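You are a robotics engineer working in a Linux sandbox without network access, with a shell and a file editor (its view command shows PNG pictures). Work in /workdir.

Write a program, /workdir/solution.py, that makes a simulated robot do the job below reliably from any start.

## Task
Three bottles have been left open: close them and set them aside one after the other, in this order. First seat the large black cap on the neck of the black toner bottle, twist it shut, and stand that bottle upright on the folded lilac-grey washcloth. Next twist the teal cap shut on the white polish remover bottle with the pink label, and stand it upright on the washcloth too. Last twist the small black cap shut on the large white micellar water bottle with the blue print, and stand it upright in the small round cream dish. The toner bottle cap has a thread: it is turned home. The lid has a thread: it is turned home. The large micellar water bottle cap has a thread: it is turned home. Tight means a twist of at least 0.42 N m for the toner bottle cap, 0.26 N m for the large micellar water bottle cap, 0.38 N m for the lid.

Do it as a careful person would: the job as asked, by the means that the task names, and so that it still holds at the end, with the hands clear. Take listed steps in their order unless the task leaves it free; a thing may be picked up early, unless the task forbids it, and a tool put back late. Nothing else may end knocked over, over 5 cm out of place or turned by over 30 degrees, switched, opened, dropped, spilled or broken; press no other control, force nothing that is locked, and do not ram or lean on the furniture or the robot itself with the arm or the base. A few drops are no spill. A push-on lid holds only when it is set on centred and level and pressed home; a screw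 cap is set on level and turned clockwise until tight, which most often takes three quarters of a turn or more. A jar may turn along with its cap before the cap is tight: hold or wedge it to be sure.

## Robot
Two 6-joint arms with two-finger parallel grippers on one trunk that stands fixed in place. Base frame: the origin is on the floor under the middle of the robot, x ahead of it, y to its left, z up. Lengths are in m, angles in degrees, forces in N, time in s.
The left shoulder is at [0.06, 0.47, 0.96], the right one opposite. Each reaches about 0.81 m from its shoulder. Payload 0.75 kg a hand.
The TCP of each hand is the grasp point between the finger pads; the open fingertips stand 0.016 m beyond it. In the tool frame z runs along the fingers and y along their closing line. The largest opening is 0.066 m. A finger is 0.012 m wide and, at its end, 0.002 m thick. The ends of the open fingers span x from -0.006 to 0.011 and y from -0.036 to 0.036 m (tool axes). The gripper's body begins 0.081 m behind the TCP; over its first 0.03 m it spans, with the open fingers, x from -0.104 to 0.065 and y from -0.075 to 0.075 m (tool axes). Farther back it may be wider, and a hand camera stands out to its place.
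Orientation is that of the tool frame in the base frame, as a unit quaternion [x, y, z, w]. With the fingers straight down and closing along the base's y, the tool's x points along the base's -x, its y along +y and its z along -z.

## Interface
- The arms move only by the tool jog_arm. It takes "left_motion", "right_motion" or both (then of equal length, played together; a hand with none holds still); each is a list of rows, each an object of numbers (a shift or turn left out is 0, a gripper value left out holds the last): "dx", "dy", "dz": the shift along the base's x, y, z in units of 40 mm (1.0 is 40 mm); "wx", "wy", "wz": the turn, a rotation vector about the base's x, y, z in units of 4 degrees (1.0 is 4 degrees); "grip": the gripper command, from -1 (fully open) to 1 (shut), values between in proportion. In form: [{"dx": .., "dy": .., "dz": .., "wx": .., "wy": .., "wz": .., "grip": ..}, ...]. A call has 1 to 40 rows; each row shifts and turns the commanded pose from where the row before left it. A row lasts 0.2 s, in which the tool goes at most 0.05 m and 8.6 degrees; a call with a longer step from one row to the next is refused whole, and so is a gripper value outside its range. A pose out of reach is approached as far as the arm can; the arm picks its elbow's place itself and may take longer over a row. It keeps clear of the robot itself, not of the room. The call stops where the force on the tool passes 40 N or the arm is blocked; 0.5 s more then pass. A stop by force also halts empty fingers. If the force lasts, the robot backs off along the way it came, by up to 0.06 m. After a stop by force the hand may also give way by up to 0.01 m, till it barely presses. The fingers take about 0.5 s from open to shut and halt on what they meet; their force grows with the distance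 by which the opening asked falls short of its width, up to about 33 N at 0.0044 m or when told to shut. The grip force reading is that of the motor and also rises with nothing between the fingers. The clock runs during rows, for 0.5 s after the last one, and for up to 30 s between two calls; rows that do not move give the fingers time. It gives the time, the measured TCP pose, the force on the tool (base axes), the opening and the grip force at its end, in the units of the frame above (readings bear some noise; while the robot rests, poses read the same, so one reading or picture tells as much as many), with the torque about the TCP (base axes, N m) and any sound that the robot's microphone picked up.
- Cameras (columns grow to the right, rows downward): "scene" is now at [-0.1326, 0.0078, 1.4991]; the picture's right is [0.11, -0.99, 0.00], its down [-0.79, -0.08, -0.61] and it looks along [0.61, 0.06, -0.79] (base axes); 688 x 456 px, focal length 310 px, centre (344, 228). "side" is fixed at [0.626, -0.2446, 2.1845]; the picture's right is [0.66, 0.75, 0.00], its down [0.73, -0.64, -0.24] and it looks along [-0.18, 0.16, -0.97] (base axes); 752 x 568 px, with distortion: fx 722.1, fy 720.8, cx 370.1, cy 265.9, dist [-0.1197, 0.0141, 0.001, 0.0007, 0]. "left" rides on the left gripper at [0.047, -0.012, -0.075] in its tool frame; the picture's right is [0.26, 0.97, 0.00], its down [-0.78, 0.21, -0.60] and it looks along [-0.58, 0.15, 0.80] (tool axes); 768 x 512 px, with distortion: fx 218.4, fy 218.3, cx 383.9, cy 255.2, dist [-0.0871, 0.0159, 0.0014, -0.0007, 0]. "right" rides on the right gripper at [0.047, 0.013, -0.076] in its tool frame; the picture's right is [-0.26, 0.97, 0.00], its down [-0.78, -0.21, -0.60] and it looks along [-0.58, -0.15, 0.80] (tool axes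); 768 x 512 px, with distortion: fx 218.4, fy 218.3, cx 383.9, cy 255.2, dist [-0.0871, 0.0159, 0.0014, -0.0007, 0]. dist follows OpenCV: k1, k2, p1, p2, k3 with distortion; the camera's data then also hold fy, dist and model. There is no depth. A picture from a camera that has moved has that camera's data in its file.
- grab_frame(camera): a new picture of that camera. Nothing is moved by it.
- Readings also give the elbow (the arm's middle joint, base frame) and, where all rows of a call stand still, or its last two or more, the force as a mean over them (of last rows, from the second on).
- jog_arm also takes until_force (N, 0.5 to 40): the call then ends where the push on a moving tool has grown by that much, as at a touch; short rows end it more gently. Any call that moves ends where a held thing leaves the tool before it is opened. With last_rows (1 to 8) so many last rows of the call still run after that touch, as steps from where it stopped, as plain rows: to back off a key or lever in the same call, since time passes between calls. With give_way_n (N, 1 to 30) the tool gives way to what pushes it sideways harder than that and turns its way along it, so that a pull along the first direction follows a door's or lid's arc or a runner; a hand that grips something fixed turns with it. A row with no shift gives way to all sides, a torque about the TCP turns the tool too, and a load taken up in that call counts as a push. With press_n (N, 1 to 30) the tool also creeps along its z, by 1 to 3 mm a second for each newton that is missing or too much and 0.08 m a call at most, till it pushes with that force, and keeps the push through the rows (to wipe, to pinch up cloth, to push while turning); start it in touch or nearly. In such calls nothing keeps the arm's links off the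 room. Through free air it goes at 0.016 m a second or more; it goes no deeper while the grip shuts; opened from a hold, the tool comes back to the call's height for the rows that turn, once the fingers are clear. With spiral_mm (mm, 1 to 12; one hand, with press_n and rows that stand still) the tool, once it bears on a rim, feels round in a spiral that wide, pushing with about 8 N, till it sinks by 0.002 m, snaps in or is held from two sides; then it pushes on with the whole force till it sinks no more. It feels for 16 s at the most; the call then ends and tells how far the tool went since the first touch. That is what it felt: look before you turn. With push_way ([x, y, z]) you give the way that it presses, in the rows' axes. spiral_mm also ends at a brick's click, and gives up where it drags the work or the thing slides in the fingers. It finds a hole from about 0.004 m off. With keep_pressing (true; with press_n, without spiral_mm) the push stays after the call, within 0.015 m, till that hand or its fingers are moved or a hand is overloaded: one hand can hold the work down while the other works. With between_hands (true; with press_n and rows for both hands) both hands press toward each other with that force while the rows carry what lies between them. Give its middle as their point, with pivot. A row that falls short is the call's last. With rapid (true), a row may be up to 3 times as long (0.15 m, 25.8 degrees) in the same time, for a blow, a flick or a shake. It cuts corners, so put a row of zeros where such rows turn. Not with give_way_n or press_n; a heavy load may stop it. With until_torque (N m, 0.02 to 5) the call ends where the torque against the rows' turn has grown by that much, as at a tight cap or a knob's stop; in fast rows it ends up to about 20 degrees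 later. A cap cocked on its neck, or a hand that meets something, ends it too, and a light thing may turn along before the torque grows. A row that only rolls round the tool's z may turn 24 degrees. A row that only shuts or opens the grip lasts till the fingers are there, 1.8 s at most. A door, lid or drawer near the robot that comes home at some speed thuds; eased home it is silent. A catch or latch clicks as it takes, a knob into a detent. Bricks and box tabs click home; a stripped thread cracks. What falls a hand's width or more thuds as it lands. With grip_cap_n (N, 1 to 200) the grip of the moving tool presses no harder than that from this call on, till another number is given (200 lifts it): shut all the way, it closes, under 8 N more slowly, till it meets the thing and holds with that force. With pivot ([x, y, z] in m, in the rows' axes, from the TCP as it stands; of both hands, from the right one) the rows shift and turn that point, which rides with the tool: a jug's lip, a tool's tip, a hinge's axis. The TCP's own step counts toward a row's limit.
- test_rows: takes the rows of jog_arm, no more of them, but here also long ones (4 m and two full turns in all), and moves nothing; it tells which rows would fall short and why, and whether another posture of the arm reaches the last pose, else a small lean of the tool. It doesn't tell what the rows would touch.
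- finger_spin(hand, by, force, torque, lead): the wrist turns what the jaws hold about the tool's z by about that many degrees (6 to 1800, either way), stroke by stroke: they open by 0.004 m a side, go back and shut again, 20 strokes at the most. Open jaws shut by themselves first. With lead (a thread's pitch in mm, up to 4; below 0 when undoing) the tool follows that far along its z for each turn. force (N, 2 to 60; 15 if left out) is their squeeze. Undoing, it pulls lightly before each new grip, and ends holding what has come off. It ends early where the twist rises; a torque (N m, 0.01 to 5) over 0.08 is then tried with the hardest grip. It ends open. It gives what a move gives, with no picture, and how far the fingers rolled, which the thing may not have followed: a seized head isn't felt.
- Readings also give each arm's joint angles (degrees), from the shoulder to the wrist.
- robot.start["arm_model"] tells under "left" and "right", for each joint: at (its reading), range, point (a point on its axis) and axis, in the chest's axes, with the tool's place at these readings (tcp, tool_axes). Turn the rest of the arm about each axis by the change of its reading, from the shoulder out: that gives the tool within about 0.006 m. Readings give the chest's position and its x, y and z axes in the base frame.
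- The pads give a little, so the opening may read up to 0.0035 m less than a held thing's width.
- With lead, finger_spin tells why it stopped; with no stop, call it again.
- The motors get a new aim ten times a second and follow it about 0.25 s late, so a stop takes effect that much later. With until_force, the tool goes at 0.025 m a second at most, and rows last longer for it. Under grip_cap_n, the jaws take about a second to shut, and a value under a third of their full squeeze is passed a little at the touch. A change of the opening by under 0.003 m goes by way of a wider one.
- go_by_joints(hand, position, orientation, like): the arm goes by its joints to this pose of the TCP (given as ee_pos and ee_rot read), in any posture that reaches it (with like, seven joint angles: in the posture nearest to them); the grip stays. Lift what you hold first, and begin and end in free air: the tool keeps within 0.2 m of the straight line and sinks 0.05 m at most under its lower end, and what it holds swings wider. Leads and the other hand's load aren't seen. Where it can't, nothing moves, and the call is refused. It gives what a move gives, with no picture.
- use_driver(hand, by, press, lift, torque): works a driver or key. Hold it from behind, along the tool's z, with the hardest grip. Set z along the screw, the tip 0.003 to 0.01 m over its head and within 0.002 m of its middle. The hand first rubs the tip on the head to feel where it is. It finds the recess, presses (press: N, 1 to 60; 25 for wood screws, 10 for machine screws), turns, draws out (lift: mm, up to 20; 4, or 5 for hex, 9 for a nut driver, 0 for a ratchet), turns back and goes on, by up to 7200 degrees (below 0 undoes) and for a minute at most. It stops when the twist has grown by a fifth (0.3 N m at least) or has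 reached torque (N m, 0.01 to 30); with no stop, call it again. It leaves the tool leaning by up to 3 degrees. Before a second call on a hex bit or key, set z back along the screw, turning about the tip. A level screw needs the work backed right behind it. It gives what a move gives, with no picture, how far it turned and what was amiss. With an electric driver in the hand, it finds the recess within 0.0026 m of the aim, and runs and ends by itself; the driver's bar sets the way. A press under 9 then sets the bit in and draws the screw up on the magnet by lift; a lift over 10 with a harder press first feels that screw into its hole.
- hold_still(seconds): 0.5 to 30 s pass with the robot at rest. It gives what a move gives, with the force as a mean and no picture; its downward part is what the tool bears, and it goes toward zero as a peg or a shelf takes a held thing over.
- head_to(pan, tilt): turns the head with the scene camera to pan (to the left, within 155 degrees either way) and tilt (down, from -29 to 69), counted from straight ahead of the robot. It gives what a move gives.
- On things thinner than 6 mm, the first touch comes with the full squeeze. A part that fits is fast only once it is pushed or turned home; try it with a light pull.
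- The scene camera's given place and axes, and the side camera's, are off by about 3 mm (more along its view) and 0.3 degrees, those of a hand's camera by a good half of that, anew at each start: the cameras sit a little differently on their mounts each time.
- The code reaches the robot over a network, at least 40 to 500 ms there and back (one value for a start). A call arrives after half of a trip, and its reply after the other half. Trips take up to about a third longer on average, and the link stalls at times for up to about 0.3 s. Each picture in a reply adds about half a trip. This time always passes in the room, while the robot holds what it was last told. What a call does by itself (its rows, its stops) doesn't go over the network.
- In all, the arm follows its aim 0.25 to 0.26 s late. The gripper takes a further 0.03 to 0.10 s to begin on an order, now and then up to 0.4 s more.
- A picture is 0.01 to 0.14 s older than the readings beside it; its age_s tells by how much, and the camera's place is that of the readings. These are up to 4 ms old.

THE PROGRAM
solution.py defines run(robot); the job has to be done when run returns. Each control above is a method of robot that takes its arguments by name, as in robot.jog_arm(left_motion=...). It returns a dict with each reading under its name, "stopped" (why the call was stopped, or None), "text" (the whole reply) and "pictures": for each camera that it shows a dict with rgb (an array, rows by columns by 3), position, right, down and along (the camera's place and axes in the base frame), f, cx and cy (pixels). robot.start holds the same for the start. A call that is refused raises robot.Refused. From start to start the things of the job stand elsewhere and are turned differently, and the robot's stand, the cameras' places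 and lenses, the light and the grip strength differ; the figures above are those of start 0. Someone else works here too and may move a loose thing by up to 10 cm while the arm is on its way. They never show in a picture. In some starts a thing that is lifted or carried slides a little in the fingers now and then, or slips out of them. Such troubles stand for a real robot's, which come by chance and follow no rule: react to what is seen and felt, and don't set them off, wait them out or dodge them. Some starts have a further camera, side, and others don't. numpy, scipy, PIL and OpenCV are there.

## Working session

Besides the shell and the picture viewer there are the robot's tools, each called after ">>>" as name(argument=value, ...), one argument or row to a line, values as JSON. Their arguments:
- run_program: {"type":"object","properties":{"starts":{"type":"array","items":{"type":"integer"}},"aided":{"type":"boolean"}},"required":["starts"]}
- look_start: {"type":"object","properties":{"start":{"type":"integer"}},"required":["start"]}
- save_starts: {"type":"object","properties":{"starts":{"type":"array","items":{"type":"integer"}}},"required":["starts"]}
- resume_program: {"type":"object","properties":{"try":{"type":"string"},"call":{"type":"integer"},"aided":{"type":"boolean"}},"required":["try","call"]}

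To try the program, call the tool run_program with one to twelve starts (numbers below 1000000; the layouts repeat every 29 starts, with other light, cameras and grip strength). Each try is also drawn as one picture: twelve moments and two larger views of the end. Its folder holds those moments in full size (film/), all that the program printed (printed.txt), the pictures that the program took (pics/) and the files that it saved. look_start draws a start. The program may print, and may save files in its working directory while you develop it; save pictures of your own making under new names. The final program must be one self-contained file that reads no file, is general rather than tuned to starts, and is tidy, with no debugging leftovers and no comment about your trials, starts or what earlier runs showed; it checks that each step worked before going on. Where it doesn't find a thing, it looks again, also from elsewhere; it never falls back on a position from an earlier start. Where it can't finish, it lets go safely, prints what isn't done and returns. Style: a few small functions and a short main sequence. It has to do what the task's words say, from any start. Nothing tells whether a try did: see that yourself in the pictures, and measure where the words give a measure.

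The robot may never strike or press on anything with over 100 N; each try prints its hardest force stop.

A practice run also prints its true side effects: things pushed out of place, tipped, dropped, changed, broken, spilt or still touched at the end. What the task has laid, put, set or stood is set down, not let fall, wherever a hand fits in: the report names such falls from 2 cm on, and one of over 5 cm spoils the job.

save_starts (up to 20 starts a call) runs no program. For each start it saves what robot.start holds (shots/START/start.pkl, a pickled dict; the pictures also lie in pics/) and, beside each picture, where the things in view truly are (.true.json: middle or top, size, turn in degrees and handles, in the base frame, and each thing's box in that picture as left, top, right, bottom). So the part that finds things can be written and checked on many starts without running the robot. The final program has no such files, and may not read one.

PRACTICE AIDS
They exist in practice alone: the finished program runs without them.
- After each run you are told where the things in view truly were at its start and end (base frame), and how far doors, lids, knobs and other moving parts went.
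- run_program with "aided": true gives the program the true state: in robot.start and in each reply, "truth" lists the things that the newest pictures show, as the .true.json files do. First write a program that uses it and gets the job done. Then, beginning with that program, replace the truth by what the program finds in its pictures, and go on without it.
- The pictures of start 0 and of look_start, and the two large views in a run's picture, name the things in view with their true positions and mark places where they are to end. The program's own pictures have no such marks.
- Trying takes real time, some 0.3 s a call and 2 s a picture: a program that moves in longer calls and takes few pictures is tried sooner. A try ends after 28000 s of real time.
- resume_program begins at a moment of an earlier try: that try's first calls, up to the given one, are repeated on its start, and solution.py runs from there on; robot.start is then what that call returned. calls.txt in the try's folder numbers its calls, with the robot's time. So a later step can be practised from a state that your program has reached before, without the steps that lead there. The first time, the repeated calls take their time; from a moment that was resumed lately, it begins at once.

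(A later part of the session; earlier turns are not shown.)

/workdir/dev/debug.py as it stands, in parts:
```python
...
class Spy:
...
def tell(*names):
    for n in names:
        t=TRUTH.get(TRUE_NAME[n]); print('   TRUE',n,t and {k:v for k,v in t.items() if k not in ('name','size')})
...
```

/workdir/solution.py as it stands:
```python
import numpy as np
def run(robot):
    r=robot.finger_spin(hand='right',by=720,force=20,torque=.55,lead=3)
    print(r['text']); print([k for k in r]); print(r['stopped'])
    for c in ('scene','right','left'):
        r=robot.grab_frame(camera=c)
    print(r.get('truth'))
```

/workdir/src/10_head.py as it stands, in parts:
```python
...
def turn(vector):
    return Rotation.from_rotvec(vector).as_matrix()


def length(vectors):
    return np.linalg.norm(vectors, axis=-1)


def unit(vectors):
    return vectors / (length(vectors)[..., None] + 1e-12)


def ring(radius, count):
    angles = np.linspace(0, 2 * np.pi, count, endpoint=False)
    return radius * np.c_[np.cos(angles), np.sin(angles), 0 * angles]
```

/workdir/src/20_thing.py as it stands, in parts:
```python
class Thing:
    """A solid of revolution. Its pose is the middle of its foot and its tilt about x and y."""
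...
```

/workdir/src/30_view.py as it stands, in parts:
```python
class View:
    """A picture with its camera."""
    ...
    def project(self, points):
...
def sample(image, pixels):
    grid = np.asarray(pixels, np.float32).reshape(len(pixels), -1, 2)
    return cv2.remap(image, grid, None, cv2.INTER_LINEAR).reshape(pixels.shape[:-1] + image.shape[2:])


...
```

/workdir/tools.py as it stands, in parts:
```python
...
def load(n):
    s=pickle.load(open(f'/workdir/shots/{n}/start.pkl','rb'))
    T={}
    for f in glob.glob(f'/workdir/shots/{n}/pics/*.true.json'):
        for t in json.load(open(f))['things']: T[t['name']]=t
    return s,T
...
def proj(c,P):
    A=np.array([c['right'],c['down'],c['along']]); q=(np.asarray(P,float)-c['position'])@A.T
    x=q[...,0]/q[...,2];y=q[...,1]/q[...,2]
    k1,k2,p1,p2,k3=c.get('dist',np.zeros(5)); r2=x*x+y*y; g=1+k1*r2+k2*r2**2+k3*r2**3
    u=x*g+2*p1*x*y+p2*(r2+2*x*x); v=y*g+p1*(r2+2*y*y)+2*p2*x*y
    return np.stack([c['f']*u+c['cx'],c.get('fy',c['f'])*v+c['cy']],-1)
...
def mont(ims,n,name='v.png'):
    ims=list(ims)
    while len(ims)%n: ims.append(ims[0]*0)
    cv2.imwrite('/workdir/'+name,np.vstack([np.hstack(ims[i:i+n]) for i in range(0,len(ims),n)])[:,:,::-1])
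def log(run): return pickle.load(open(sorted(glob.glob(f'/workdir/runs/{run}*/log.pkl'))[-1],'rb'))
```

>>> resume_program(
  try="006_start0",
  call=63,
  aided=true,
)

```text
start 0: the program ran to its end; ended at 133 s after 4 calls; force stops 0; side effects: toner is still touched; toner/cap is still touched; picture: runs/007_start0/film.png
truly, at the start (base frame, m): toner bottle middle [0.4, -0.158, 0.898], turned 88.0 degrees; washcloth middle [0.589, 0.177, 0.825], its own corners [[0.654, 0.322, 0.823], [0.438, 0.142, 0.823], [0.441, 0.136, 0.829], [0.656, 0.316, 0.829]], 53% lying open; polish remover bottle middle [0.511, -0.196, 0.886], turned -155.0 degrees; large micellar water bottle middle [0.528, -0.327, 0.887], turned 59.0 degrees; trinket dish middle [0.45, -0.017, 0.837], turned -53.0 degrees; toner bottle cap middle [0.304, -0.078, 0.84], turned -135.0 degrees; lid middle [0.346, -0.035, 0.829], turned -135.0 degrees; large micellar water bottle cap middle [0.396, -0.071, 0.829], turned -135.0 degrees; door knob middle [0.57, -0.591, 0.977], turned to -0.0 degrees (shut 0.0, open 50.0)
truly, at the end (base frame, m): toner bottle middle [0.4, -0.157, 0.9], turned 88.0 degrees; washcloth middle [0.589, 0.177, 0.825], its own corners [[0.654, 0.322, 0.823], [0.438, 0.142, 0.823], [0.441, 0.136, 0.829], [0.656, 0.316, 0.829]], 53% lying open; polish remover bottle middle [0.511, -0.196, 0.886], turned -155.0 degrees; large micellar water bottle middle [0.528, -0.327, 0.887], turned 59.0 degrees; trinket dish middle [0.45, -0.017, 0.837], turned -53.0 degrees; toner bottle cap middle [0.402, -0.16, 0.985], turned 19.0 degrees; large micellar water bottle cap middle [0.396, -0.071, 0.829], turned -135.0 degrees; lid middle [0.346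, -0.035, 0.829], turned -135.0 degrees; cold tap middle [0.847, -0.167, 0.866], turned to 0.0 degrees (shut 0.0, open 120.0)
truly, parts that move: door knob turns from 0 (shut) to 50 (open) degrees: -0 at the start, -0 to -0 on the way, -0 at the end; cold tap turns from 0 (shut) to 120 (open) degrees: 0 at the start, 0 to 0 on the way, 0 at the end
ght_ee_pos: [0.4003, -0.1575, 1.0016]
right_ee_rot: [0.916, 0.401, 0.007, -0.001]
right_ft_force: [8.0, 8.5, 6.7]
right_torque: [-0.37, 0.23, 0.09]
right_opening: 0.0387
right_finger_force: 18.9
right_joint angles: [42.6, 20.2, 0.0, 73.6, -0.1, 85.3, 175.3]
right_elbow: [0.177, -0.3621, 1.2209]
chest position: [0.0, 0.0001, 0.9601]
chest axes: [[1.0, 0.0, 0.0], [0.0, 1.0, 0.0], [0.0, 0.0, 1.0]]
head pan, tilt: [6.1, 52.3]
fingers rolled: 193.0
strokes: 5
stopped: the arm has no room for the strokes
['stopped', 'text', 't', 'left_ee_pos', 'left_ee_rot', 'left_ft_force', 'left_torque', 'left_opening', 'left_finger_force', 'left_joint angles', 'left_elbow', 'right_ee_pos', 'right_ee_rot', 'right_ft_force', 'right_torque', 'right_opening', 'right_finger_force', 'right_joint angles', 'right_elbow', 'chest position', 'chest axes', 'head pan, tilt', 'fingers rolled', 'strokes', 'truth', 'pictures']
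the arm has no room for the strokes
[{'name': 'toner bottle', 'centre': [0.4, -0.157, 0.9], 'size': [0.044, 0.044, 0.156], 'yaw': 88.0, 'tilt': 2, 'foot_top_z': [0.821, 0.979]}, {'name': 'washcloth', 'centre': [0.589, 0.177, 0.825], 'corners': [[0.74, 0.214, 0.823], [0.654, 0.322, 0.823], [0.438, 0.142, 0.823], [0.524, 0.034, 0.823]], 'top_z': 0.832, 'own_corners': [[0.654, 0.322, 0.823], [0.438, 0.142, 0.823], [0.441, 0.136, 0.829], [0.656, 0.316, 0.829]], 'lies_open': 0.53}, {'name': 'polish remover bottle', 'centre': [0.511, -0.196, 0.886], 'size': [0.048, 0.048, 0.133], 'yaw': -155.0, 'tilt': 0, 'foot_top_z': [0.82, 0.953]}, {'name': 'large micellar water bottle', 'centre': [0.528, -0.327, 0.887], 'size': [0.054, 0.054, 0.134], 'yaw': 59.0, 'tilt': 0, 'foot_top_z': [0.82, 0.954]}, {'name': 'trinket dish', 'centre': [0.45, -0.017, 0.837], 'size': [0.086, 0.086, 0.033], 'yaw': -53.0, 'tilt': 0, 'foot_top_z': [0.82, 0.853]}, {'name': 'toner bottle cap', 'centre': [0.402, -0.16, 0.985], 'size': [0.04, 0.04, 0.04], 'yaw': 19.0, 'tilt': 2, 'foot_top_z': [0.964, 1.006]}, {'name': 'large micellar water bottle cap', 'centre': [0.396, -0.071, 0.829], 'size': [0.026, 0.026, 0.018], 'yaw': -135.0, 'tilt': 0, 'foot_top_z': [0.82, 0.838]}, {'name': 'lid', 'centre': [0.346, -0.035, 0.829], 'size': [0.028, 0.028, 0.018], 'yaw': -135.0, 'tilt': 0, 'foot_top_z': [0.82, 0.838]}, {'name': 'cold tap', 'centre': [0.847, -0.167, 0.866], 'handles': [[0.847, -0.167, 0.869]], 'moves': 'turns', 'axis': [0.0, 0.0, 1.0], 'pivot': [0.847, -0.167, 0.847], 'now': 0.0, 'shut_open': [0.0, 120.0]}]
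```

```bash
cd /workdir && cat > dev/e4.py <<'E'
def run(robot):
    robot=Spy(robot)
    def show():
        robot.grab_frame(camera='scene'); tell('large black cap','toner bottle')
    for i in range(7):
        robot.jog_arm(right_motion=[{'wz':-2.5}]*3,press_n=5); show()
    robot.jog_arm(right_motion=[{'grip':-.7},{}]); show()
    robot.jog_arm(right_motion=[{'wz':5}]*15); show()
    robot.jog_arm(right_motion=[{'grip':1},{}]); show()
    for i in range(10):
        r=robot.jog_arm(right_motion=[{'wz':-2.5}]*3,until_torque=.6); show()
        if r['stopped'] or abs(r['right_torque'][2])>.7: break
    robot.grab_frame(camera='left');robot.grab_frame(camera='right')
E
cat src/*.py dev/debug.py dev/e4.py > solution.py
```

```text
(no output)
```

>>> resume_program(
  try="006_start0",
  call=63,
  aided=true,
)

```text
start 0: the program ran to its end; ended at 131 s after 28 calls; force stops 0; side effects: toner is still touched; toner/cap is still touched; picture: runs/008_start0/film.png
truly, at the start (base frame, m): toner bottle middle [0.4, -0.158, 0.898], turned 88.0 degrees; washcloth middle [0.589, 0.177, 0.825], its own corners [[0.654, 0.322, 0.823], [0.438, 0.142, 0.823], [0.441, 0.136, 0.829], [0.656, 0.316, 0.829]], 53% lying open; polish remover bottle middle [0.511, -0.196, 0.886], turned -155.0 degrees; large micellar water bottle middle [0.528, -0.327, 0.887], turned 59.0 degrees; trinket dish middle [0.45, -0.017, 0.837], turned -53.0 degrees; toner bottle cap middle [0.304, -0.078, 0.84], turned -135.0 degrees; lid middle [0.346, -0.035, 0.829], turned -135.0 degrees; large micellar water bottle cap middle [0.396, -0.071, 0.829], turned -135.0 degrees; door knob middle [0.57, -0.591, 0.977], turned to -0.0 degrees (shut 0.0, open 50.0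)
truly, at the end (base frame, m): toner bottle middle [0.398, -0.152, 0.9], turned 74.0 degrees; washcloth middle [0.589, 0.177, 0.825], its own corners [[0.654, 0.322, 0.823], [0.438, 0.142, 0.823], [0.441, 0.136, 0.829], [0.656, 0.316, 0.829]], 53% lying open; polish remover bottle middle [0.511, -0.196, 0.886], turned -155.0 degrees; large micellar water bottle middle [0.528, -0.327, 0.887], turned 59.0 degrees; trinket dish middle [0.45, -0.017, 0.837], turned -53.0 degrees; toner bottle cap middle [0.399, -0.155, 0.984], turned -73.0 degrees; large micellar water bottle cap middle [0.396, -0.071, 0.829], turned -135.0 degrees; lid middle [0.346, -0.035, 0.829], turned -135.0 degrees; cold tap middle [0.847, -0.167, 0.866], turned to 0.0 degrees (shut 0.0, open 120.0)
truly, parts that move: door knob turns from 0 (shut) to 50 (open) degrees: -0 at the start, -0 to -0 on the way, -0 at the end; cold tap turns from 0 (shut) to 120 (open) degrees: 0 at the start, 0 to 0 on the way, 0 at the end
016, -0.1531, 0.9967] F [10.6, 11.3, 20.1] T [-0.45, 0.02, 0.05] o 0.0384 33.3 q [1.3, 86.2, 168.5]
   TRUE large black cap {'centre': [0.401, -0.157, 0.983], 'yaw': 1.0, 'tilt': 1, 'foot_top_z': [0.963, 1.004]}
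   TRUE toner bottle {'centre': [0.401, -0.156, 0.898], 'yaw': 88.0, 'tilt': 1, 'foot_top_z': [0.82, 0.977]}
#15 115s {'right_motion': 2} p [0.4017, -0.156, 0.9876] F [0.9, 1.9, 4.7] T [0.0, -0.1, 0.03] o 0.0563 0.1 q [1.4, 86.2, 169.0]
   TRUE large black cap {'centre': [0.401, -0.157, 0.983], 'yaw': 1.0, 'tilt': 1, 'foot_top_z': [0.963, 1.004]}
   TRUE toner bottle {'centre': [0.401, -0.157, 0.898], 'yaw': 88.0, 'tilt': 1, 'foot_top_z': [0.82, 0.977]}
#17 119s {'right_motion': 15} p [0.4, -0.1567, 0.9732] F [-5.2, -4.1, -6.4] T [0.17, -0.33, 0.0] o 0.0563 0.1 q [1.6, 83.6, -130.5]
   TRUE large black cap {'centre': [0.401, -0.157, 0.984], 'yaw': 1.0, 'tilt': 1, 'foot_top_z': [0.964, 1.004]}
   TRUE toner bottle {'centre': [0.4, -0.157, 0.899], 'yaw': 88.0, 'tilt': 1, 'foot_top_z': [0.821, 0.977]}
#19 122s {'right_motion': 2} p [0.4002, -0.1567, 0.9754] F [-4.5, -2.8, -0.7] T [0.33, -0.28, 0.03] o 0.0387 33.5 q [1.6, 84.1, -130.9]
   TRUE large black cap {'centre': [0.401, -0.161, 0.985], 'yaw': 2.0, 'tilt': 2, 'foot_top_z': [0.964, 1.006]}
   TRUE toner bottle {'centre': [0.4, -0.158, 0.9], 'yaw': 88.0, 'tilt': 2, 'foot_top_z': [0.821, 0.979]}
#21 124s {'right_motion': 3, 'until_torque': 0.6} p [0.4014, -0.1558, 0.9754] F [13.2, 13.4, 5.6] T [-0.2, 0.55, 0.06] o 0.0387 32.9 q [1.5, 83.0, -101.3]
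   TRUE large black cap {'centre': [0.402, -0.16, 0.985], 'yaw': -28.0, 'tilt': 2, 'foot_top_z': [0.964, 1.006]}
   TRUE toner bottle {'centre': [0.401, -0.157, 0.9], 'yaw': 88.0, 'tilt': 2, 'foot_top_z': [0.821, 0.979]}
#23 126s {'right_motion': 3, 'until_torque': 0.6} p [0.3995, -0.1542, 0.9749] F [5.0, 5.5, 0.0] T [0.22, -0.14, 0.52] o 0.0387 33.0 q [0.7, 82.3, -72.7]
   TRUE large black cap {'centre': [0.401, -0.158, 0.984], 'yaw': -56.0, 'tilt': 2, 'foot_top_z': [0.963, 1.005]}
   TRUE toner bottle {'centre': [0.4, -0.155, 0.9], 'yaw': 83.0, 'tilt': 2, 'foot_top_z': [0.821, 0.979]}
#25 128s {'right_motion': 3, 'until_torque': 0.6} p [0.3982, -0.1544, 0.975] F [1.4, 2.6, -0.2] T [0.26, 0.01, 0.79] o 0.0378 30.1 q [-0.3, 82.5, -42.8]
   TRUE large black cap {'centre': [0.399, -0.155, 0.984], 'yaw': -73.0, 'tilt': 2, 'foot_top_z': [0.964, 1.005]}
   TRUE toner bottle {'centre': [0.398, -0.152, 0.9], 'yaw': 74.0, 'tilt': 2, 'foot_top_z': [0.821, 0.979]}
```

```bash
cd /workdir && cat runs/008*/printed.txt | cut -c1-260
```

```text
#1 100s {'right_motion': 3, 'press_n': 5} p [0.3991, -0.1538, 0.9988] F [-10.5, -7.8, 2.7] T [0.59, -0.25, 0.08] o 0.0384 33.5 q [-0.7, 83.9, -10.1]
   TRUE large black cap {'centre': [0.401, -0.156, 0.985], 'yaw': -180.0, 'tilt': 0, 'foot_top_z': [0.965, 1.005]}
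   TRUE toner bottle {'centre': [0.401, -0.156, 0.898], 'yaw': 88.0, 'tilt': 0, 'foot_top_z': [0.82, 0.976]}
#3 102s {'right_motion': 3, 'press_n': 5} p [0.3982, -0.1535, 0.9984] F [-5.7, -2.9, 13.5] T [0.19, 0.33, 0.1] o 0.0384 32.7 q [-1.0, 84.0, 20.1]
   TRUE large black cap {'centre': [0.401, -0.156, 0.985], 'yaw': 150.0, 'tilt': 0, 'foot_top_z': [0.965, 1.005]}
   TRUE toner bottle {'centre': [0.401, -0.156, 0.898], 'yaw': 88.0, 'tilt': 0, 'foot_top_z': [0.82, 0.976]}
#5 104s {'right_motion': 3, 'press_n': 5} p [0.3985, -0.1524, 0.9981] F [-10.7, -6.1, 9.7] T [0.54, -0.34, 0.07] o 0.0384 32.6 q [-1.1, 84.7, 50.4]
   TRUE large black cap {'centre': [0.401, -0.156, 0.984], 'yaw': 121.0, 'tilt': 0, 'foot_top_z': [0.964, 1.004]}
   TRUE toner bottle {'centre': [0.401, -0.156, 0.898], 'yaw': 88.0, 'tilt': 0, 'foot_top_z': [0.82, 0.976]}
#7 106s {'right_motion': 3, 'press_n': 5} p [0.3988, -0.152, 0.9978] F [-4.8, -1.1, 13.4] T [0.1, -0.17, 0.09] o 0.0384 32.5 q [-0.7, 85.5, 79.9]
   TRUE large black cap {'centre': [0.401, -0.156, 0.984], 'yaw': 91.0, 'tilt': 0, 'foot_top_z': [0.964, 1.004]}
   TRUE toner bottle {'centre': [0.401, -0.156, 0.898], 'yaw': 88.0, 'tilt': 0, 'foot_top_z': [0.82, 0.976]}
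#9 108s {'right_motion': 3, 'press_n': 5} p [0.4001, -0.1517, 0.9974] F [-2.0, 2.9, 14.7] T [-0.04, -0.42, 0.07] o 0.0384 33.1 q [0.0, 86.1, 109.3]
   TRUE large black cap {'centre': [0.401, -0.156, 0.984], 'yaw': 61.0, 'tilt': 0, 'foot_top_z': [0.964, 1.004]}
   TRUE toner bottle {'centre': [0.401, -0.156, 0.898], 'yaw': 89.0, 'tilt': 0, 'foot_top_z': [0.82, 0.976]}
#11 111s {'right_motion': 3, 'press_n': 5} p [0.4009, -0.152, 0.9972] F [4.5, 7.3, 18.3] T [-0.23, -0.25, 0.07] o 0.0384 32.7 q [0.6, 86.3, 139.0]
   TRUE large black cap {'centre': [0.401, -0.157, 0.983], 'yaw': 31.0, 'tilt': 1, 'foot_top_z': [0.963, 1.004]}
   TRUE toner bottle {'centre': [0.401, -0.156, 0.898], 'yaw': 89.0, 'tilt': 0, 'foot_top_z': [0.82, 0.976]}
#13 113s {'right_motion': 3, 'press_n': 5} p [0.4016, -0.1531, 0.9967] F [10.6, 11.3, 20.1] T [-0.45, 0.02, 0.05] o 0.0384 33.3 q [1.3, 86.2, 168.5]
   TRUE large black cap {'centre': [0.401, -0.157, 0.983], 'yaw': 1.0, 'tilt': 1, 'foot_top_z': [0.963, 1.004]}
   TRUE toner bottle {'centre': [0.401, -0.156, 0.898], 'yaw': 88.0, 'tilt': 1, 'foot_top_z': [0.82, 0.977]}
#15 115s {'right_motion': 2} p [0.4017, -0.156, 0.9876] F [0.9, 1.9, 4.7] T [0.0, -0.1, 0.03] o 0.0563 0.1 q [1.4, 86.2, 169.0]
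   TRUE large black cap {'centre': [0.401, -0.157, 0.983], 'yaw': 1.0, 'tilt': 1, 'foot_top_z': [0.963, 1.004]}
   TRUE toner bottle {'centre': [0.401, -0.157, 0.898], 'yaw': 88.0, 'tilt': 1, 'foot_top_z': [0.82, 0.977]}
#17 119s {'right_motion': 15} p [0.4, -0.1567, 0.9732] F [-5.2, -4.1, -6.4] T [0.17, -0.33, 0.0] o 0.0563 0.1 q [1.6, 83.6, -130.5]
   TRUE large black cap {'centre': [0.401, -0.157, 0.984], 'yaw': 1.0, 'tilt': 1, 'foot_top_z': [0.964, 1.004]}
   TRUE toner bottle {'centre': [0.4, -0.157, 0.899], 'yaw': 88.0, 'tilt': 1, 'foot_top_z': [0.821, 0.977]}
#19 122s {'right_motion': 2} p [0.4002, -0.1567, 0.9754] F [-4.5, -2.8, -0.7] T [0.33, -0.28, 0.03] o 0.0387 33.5 q [1.6, 84.1, -130.9]
   TRUE large black cap {'centre': [0.401, -0.161, 0.985], 'yaw': 2.0, 'tilt': 2, 'foot_top_z': [0.964, 1.006]}
   TRUE toner bottle {'centre': [0.4, -0.158, 0.9], 'yaw': 88.0, 'tilt': 2, 'foot_top_z': [0.821, 0.979]}
#21 124s {'right_motion': 3, 'until_torque': 0.6} p [0.4014, -0.1558, 0.9754] F [13.2, 13.4, 5.6] T [-0.2, 0.55, 0.06] o 0.0387 32.9 q [1.5, 83.0, -101.3]
   TRUE large black cap {'centre': [0.402, -0.16, 0.985], 'yaw': -28.0, 'tilt': 2, 'foot_top_z': [0.964, 1.006]}
   TRUE toner bottle {'centre': [0.401, -0.157, 0.9], 'yaw': 88.0, 'tilt': 2, 'foot_top_z': [0.821, 0.979]}
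#23 126s {'right_motion': 3, 'until_torque': 0.6} p [0.3995, -0.1542, 0.9749] F [5.0, 5.5, 0.0] T [0.22, -0.14, 0.52] o 0.0387 33.0 q [0.7, 82.3, -72.7]
   TRUE large black cap {'centre': [0.401, -0.158, 0.984], 'yaw': -56.0, 'tilt': 2, 'foot_top_z': [0.963, 1.005]}
   TRUE toner bottle {'centre': [0.4, -0.155, 0.9], 'yaw': 83.0, 'tilt': 2, 'foot_top_z': [0.821, 0.979]}
#25 128s {'right_motion': 3, 'until_torque': 0.6} p [0.3982, -0.1544, 0.975] F [1.4, 2.6, -0.2] T [0.26, 0.01, 0.79] o 0.0378 30.1 q [-0.3, 82.5, -42.8]
   TRUE large black cap {'centre': [0.399, -0.155, 0.984], 'yaw': -73.0, 'tilt': 2, 'foot_top_z': [0.964, 1.005]}
   TRUE toner bottle {'centre': [0.398, -0.152, 0.9], 'yaw': 74.0, 'tilt': 2, 'foot_top_z': [0.821, 0.979]}
```

```bash
cd /workdir && cat > a6.py <<'E'
from tools import *
ims=[]
for n in (1,4,7,12,15,19,22,26,31,33,36,38):
    s,T=load(n); c=s['pictures']['scene']
    u=proj(c,np.array([.5,-.04,.85])).astype(int)
    im=np.pad(c['rgb'],((100,100),(100,100),(0,0)))[u[1]+100-85:u[1]+100+95,u[0]+100-140:u[0]+100+140]
    ims.append(cv2.resize(im,None,fx=2,fy=2,interpolation=cv2.INTER_CUBIC))
mont(ims,3)
E
python3 a6.py
```

```text
(no output)
```

View /workdir/v.png

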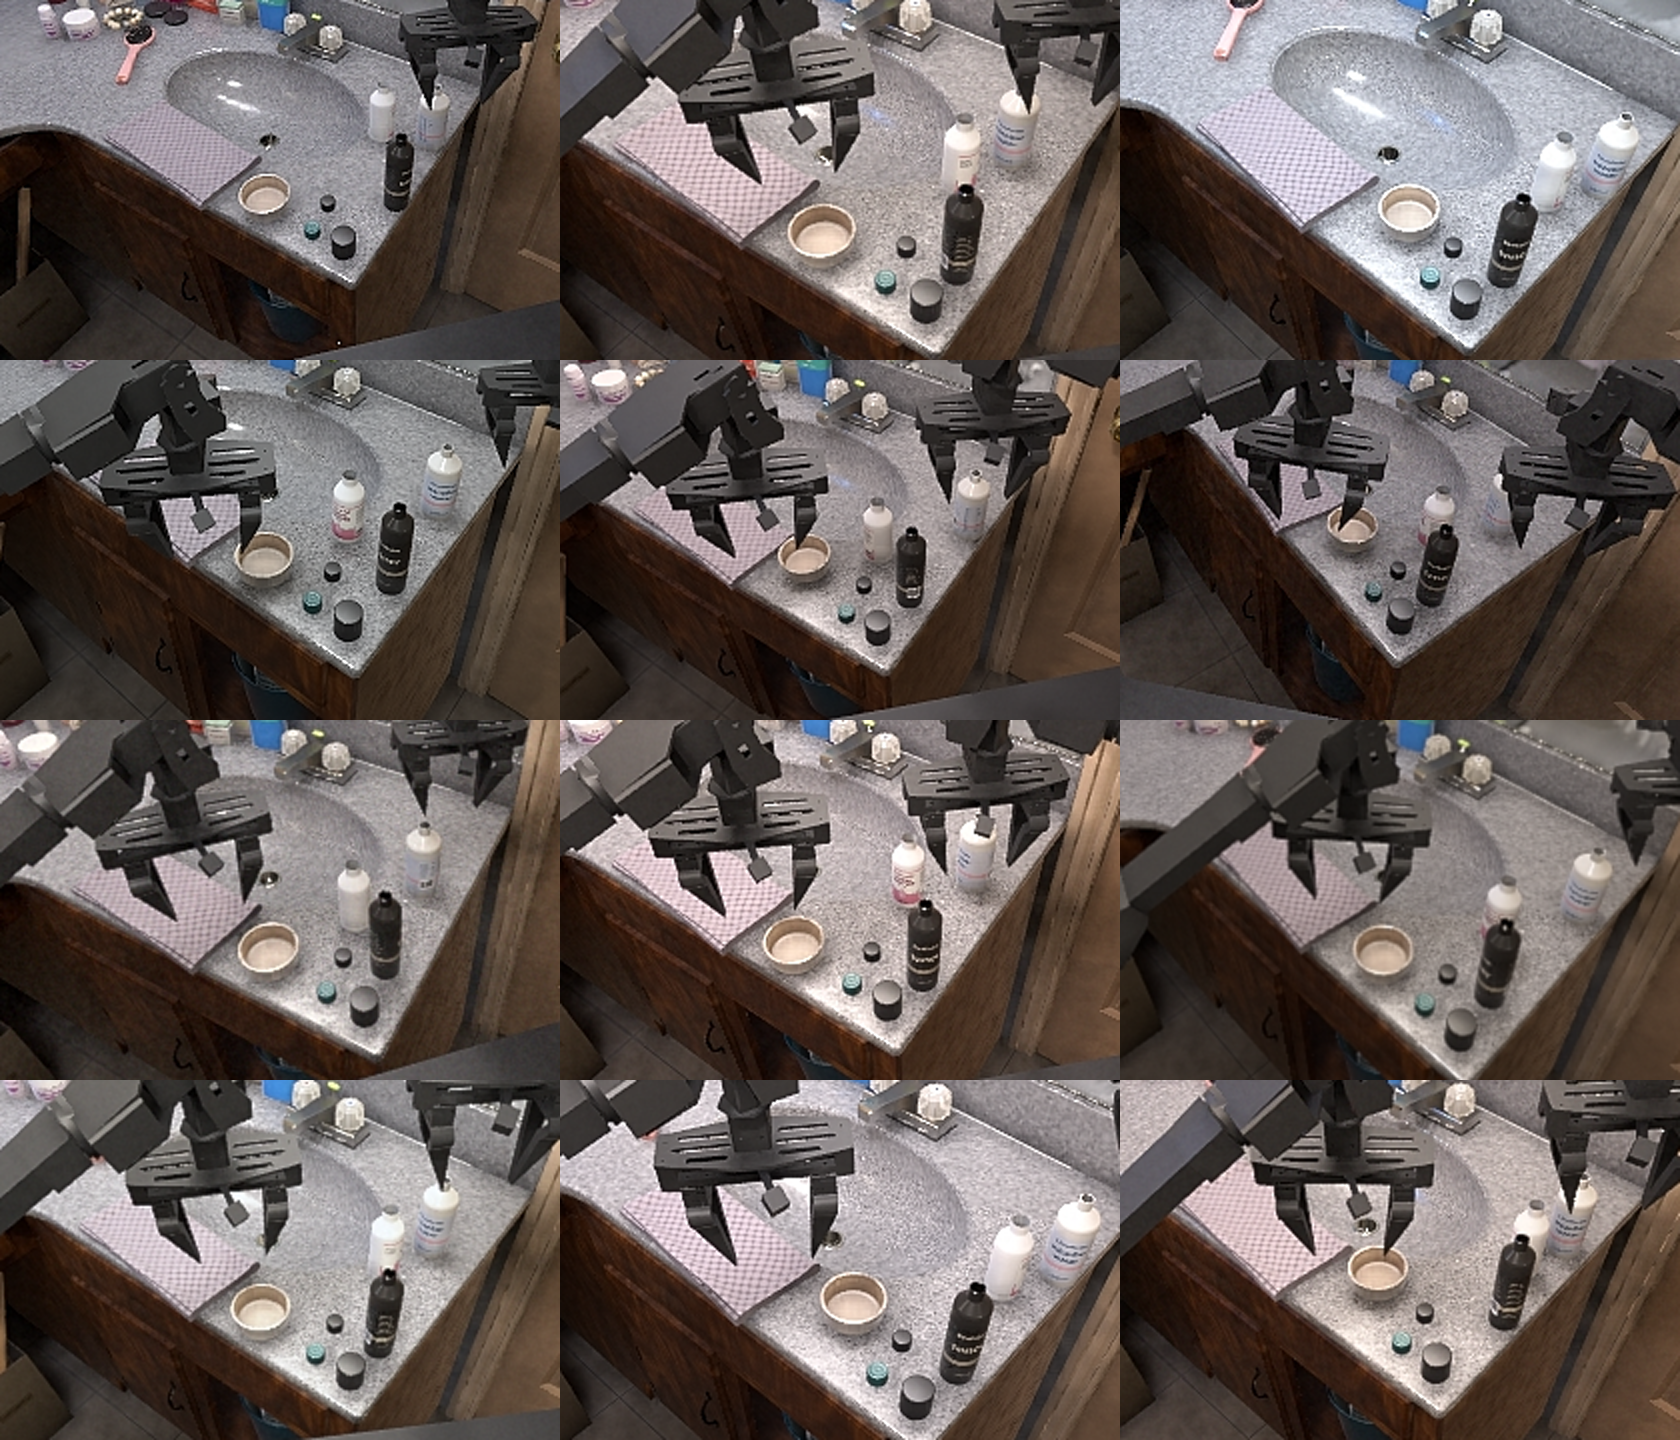

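```bash
cd /workdir && cat src/*.py > lib.py && cat > a7.py <<'E'
from tools import *
from lib import *
# orthographic view in counter axes, relative to the large cap's place
U=np.array([1,1,0])/2**.5; V=np.array([1,-1,0])/2**.5
ims=[]
for n,cam in ((1,'side'),(7,'side'),(7,'scene')):
    s,T=load(n); v=View(s['pictures'][cam])
    c=np.array([*T['toner bottle cap']['centre'][:2],.82])+[-.049,-.002,0]
    a,b=np.meshgrid(np.arange(-.05,.6,.001),np.arange(-.05,.7,.001)[::-1])
    im=sample(v.image,v.project(c+a[...,None]*V+b[...,None]*U)).astype(np.uint8)
    for k in range(50,750,100): im[-k,::4]=(0,255,0); im[::4,min(k,649)]=(0,255,0)
    ims.append(im)
mont(ims,3)
E
python3 a7.py
```

```text
(no output)
```

View /workdir/v.png

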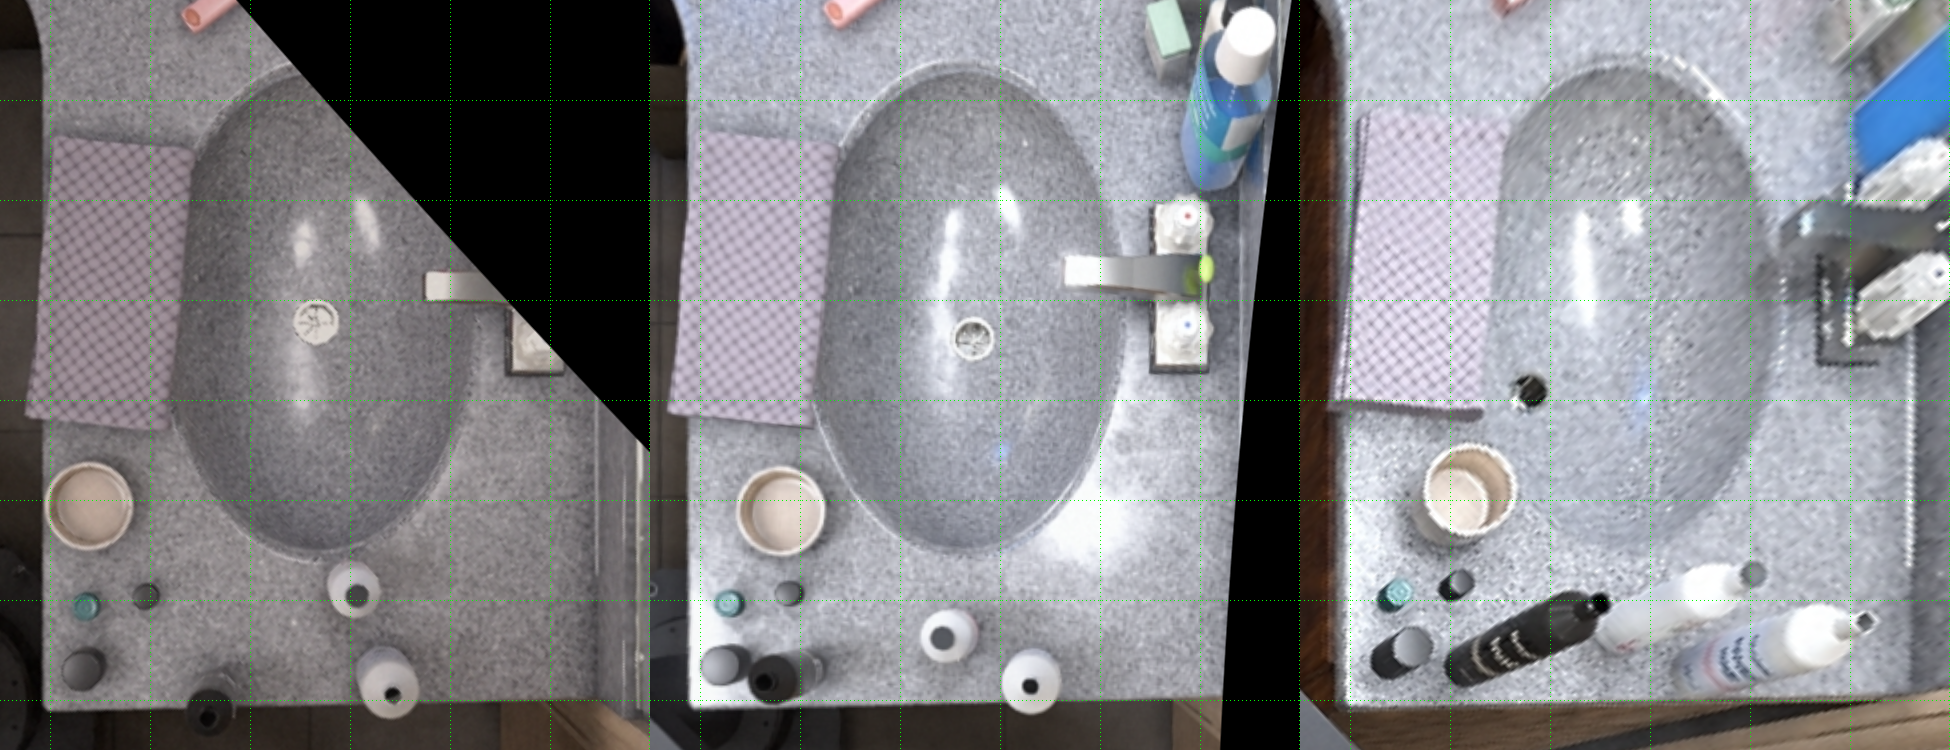

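```bash
cd /workdir && cat > a8.py <<'E'
from tools import *
from lib import *
N={"toner bottle":"toner bottle","polish remover bottle":"polish remover bottle","micellar water bottle":"large micellar water bottle","dish":"trinket dish","large black cap":"toner bottle cap","teal cap":"lid","small black cap":"large micellar water bottle cap"}
D={}; C={}
for n in range(40):
    s,T=load(n); v=View(s['pictures']['scene'])
    for k,t in list(N.items())+[('cloth','washcloth')]:
        p=np.array(T[t]['centre'][:2]); D.setdefault(k,[]).append([length(p-SHOULDER[a][:2]) for a in ('left','right')])
    c=np.array([*T['toner bottle cap']['centre'][:2],.82])+[-.06,-.002,0]
    U=np.array([1,1,0])/2**.5; V=np.array([1,-1,0])/2**.5
    a,b=np.meshgrid(np.arange(.01,.3,.005),np.arange(.01,.28,.005))
    ref=np.median(sample(v.image,v.project(c+a[...,None]*V+b[...,None]*U)).reshape(-1,3),0)
    def feat(P):
        x=np.log((np.median(sample(v.image,v.project(P)),0)+3)/(ref+3)); return [x.mean(),x[0]-x[1],x[2]-x[1]]
    for k,t in N.items():
        th=Thing(k,[*T[t]['centre'][:2],.82]); toward=unit((v.eye-th.foot)*[1,1,0])
        if 'bottle' in k:
            for h in (.015,.04,.065,.09,.105 if 'tone' not in k else .135):
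                r=np.interp(h,th.heights,th.radii); P=np.array([th.at(h+d)+turn(Z*x)@toward*r for x in np.linspace(-.9,.9,9) for d in (-.005,0,.005)])
                C.setdefault((k,h),[]).append(feat(P))
        else:
            P=np.vstack([ring(th.radius*q,12)+th.at(th.height*z) for q in (.3,.7) for z in (.2,.8)]); C.setdefault((k,0),[]).append(feat(P))
    C.setdefault(('cloth',0),[]).append(feat(np.vstack([ring(r,40) for r in (.02,.04,.05)])+T['washcloth']['centre']))
for k,d in D.items(): print(k,np.min(d,0),np.max(d,0))
np.set_printoptions(precision=2)
for k,d in C.items(): print(k,*np.percentile(d,[15,50,85],axis=0).T)
E
python3 a8.py
```

```text
toner bottle [0.6286 0.383 ] [0.7764 0.5109]
polish remover bottle [0.6864 0.446 ] [0.884  0.5888]
micellar water bottle [0.7857 0.4348] [0.9461 0.5766]
dish [0.5339 0.5522] [0.6912 0.6771]
large black cap [0.5358 0.404 ] [0.6644 0.5234]
teal cap [0.5206 0.4629] [0.6431 0.5804]
small black cap [0.5778 0.4703] [0.6973 0.5778]
cloth [0.5573 0.7821] [0.6677 0.891 ]
('toner bottle', 0.015) [-1.45 -1.33 -1.19] [0.   0.04 0.06] [-0.05 -0.03  0.01]
('toner bottle', 0.04) [-1.16 -0.88 -0.53] [0.02 0.04 0.06] [-0.1  -0.06 -0.02]
('toner bottle', 0.065) [-1.41 -1.18 -1.04] [0.03 0.05 0.08] [-0.11 -0.07 -0.04]
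('toner bottle', 0.09) [-1.49 -1.31 -1.14] [0.02 0.05 0.08] [-0.09 -0.06 -0.02]
('toner bottle', 0.135) [-1.13 -1.04 -0.99] [0.03 0.04 0.06] [-0.08 -0.06 -0.05]
('polish remover bottle', 0.015) [-1.08 -0.46 -0.19] [0.01 0.06 0.23] [-0.07 -0.02  0.04]
('polish remover bottle', 0.04) [-0.82  0.01  0.11] [0.   0.03 0.1 ] [-0.05 -0.02  0.01]
('polish remover bottle', 0.065) [-0.12  0.04  0.13] [0.   0.03 0.07] [-0.04 -0.03 -0.  ]
('polish remover bottle', 0.09) [0.12 0.2  0.29] [-0.    0.01  0.03] [-0.04 -0.02 -0.01]
('polish remover bottle', 0.105) [0.33 0.39 0.45] [-0.03 -0.01  0.  ] [-0.03 -0.01 -0.  ]
('micellar water bottle', 0.015) [-0.29 -0.2  -0.13] [-0.02 -0.01  0.01] [-0.01  0.01  0.02]
('micellar water bottle', 0.04) [-0.16 -0.08 -0.02] [0.02 0.04 0.08] [0.01 0.03 0.05]
('micellar water bottle', 0.065) [-0.13 -0.05  0.02] [-0.04 -0.03 -0.01] [0.02 0.05 0.06]
('micellar water bottle', 0.09) [-0.07  0.03  0.09] [-0.02 -0.    0.01] [-0.03 -0.01  0.02]
('micellar water bottle', 0.105) [0.04 0.21 0.35] [-0.    0.    0.02] [-0.06 -0.04 -0.02]
('dish', 0) [0.11 0.16 0.23] [0.06 0.07 0.08] [-0.1  -0.09 -0.08]
('large black cap', 0) [-0.76 -0.3  -0.18] [-0.01  0.    0.01] [-0.03 -0.01 -0.  ]
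('teal cap', 0) [-0.2  -0.09 -0.  ] [-0.25 -0.2  -0.18] [-0.02 -0.01 -0.  ]
('small black cap', 0) [-0.62 -0.44 -0.37] [-0.    0.    0.01] [-0.03 -0.01  0.  ]
('cloth', 0) [-1.02  0.11  0.17] [0.01 0.05 0.06] [-0.01  0.04  0.05]
```

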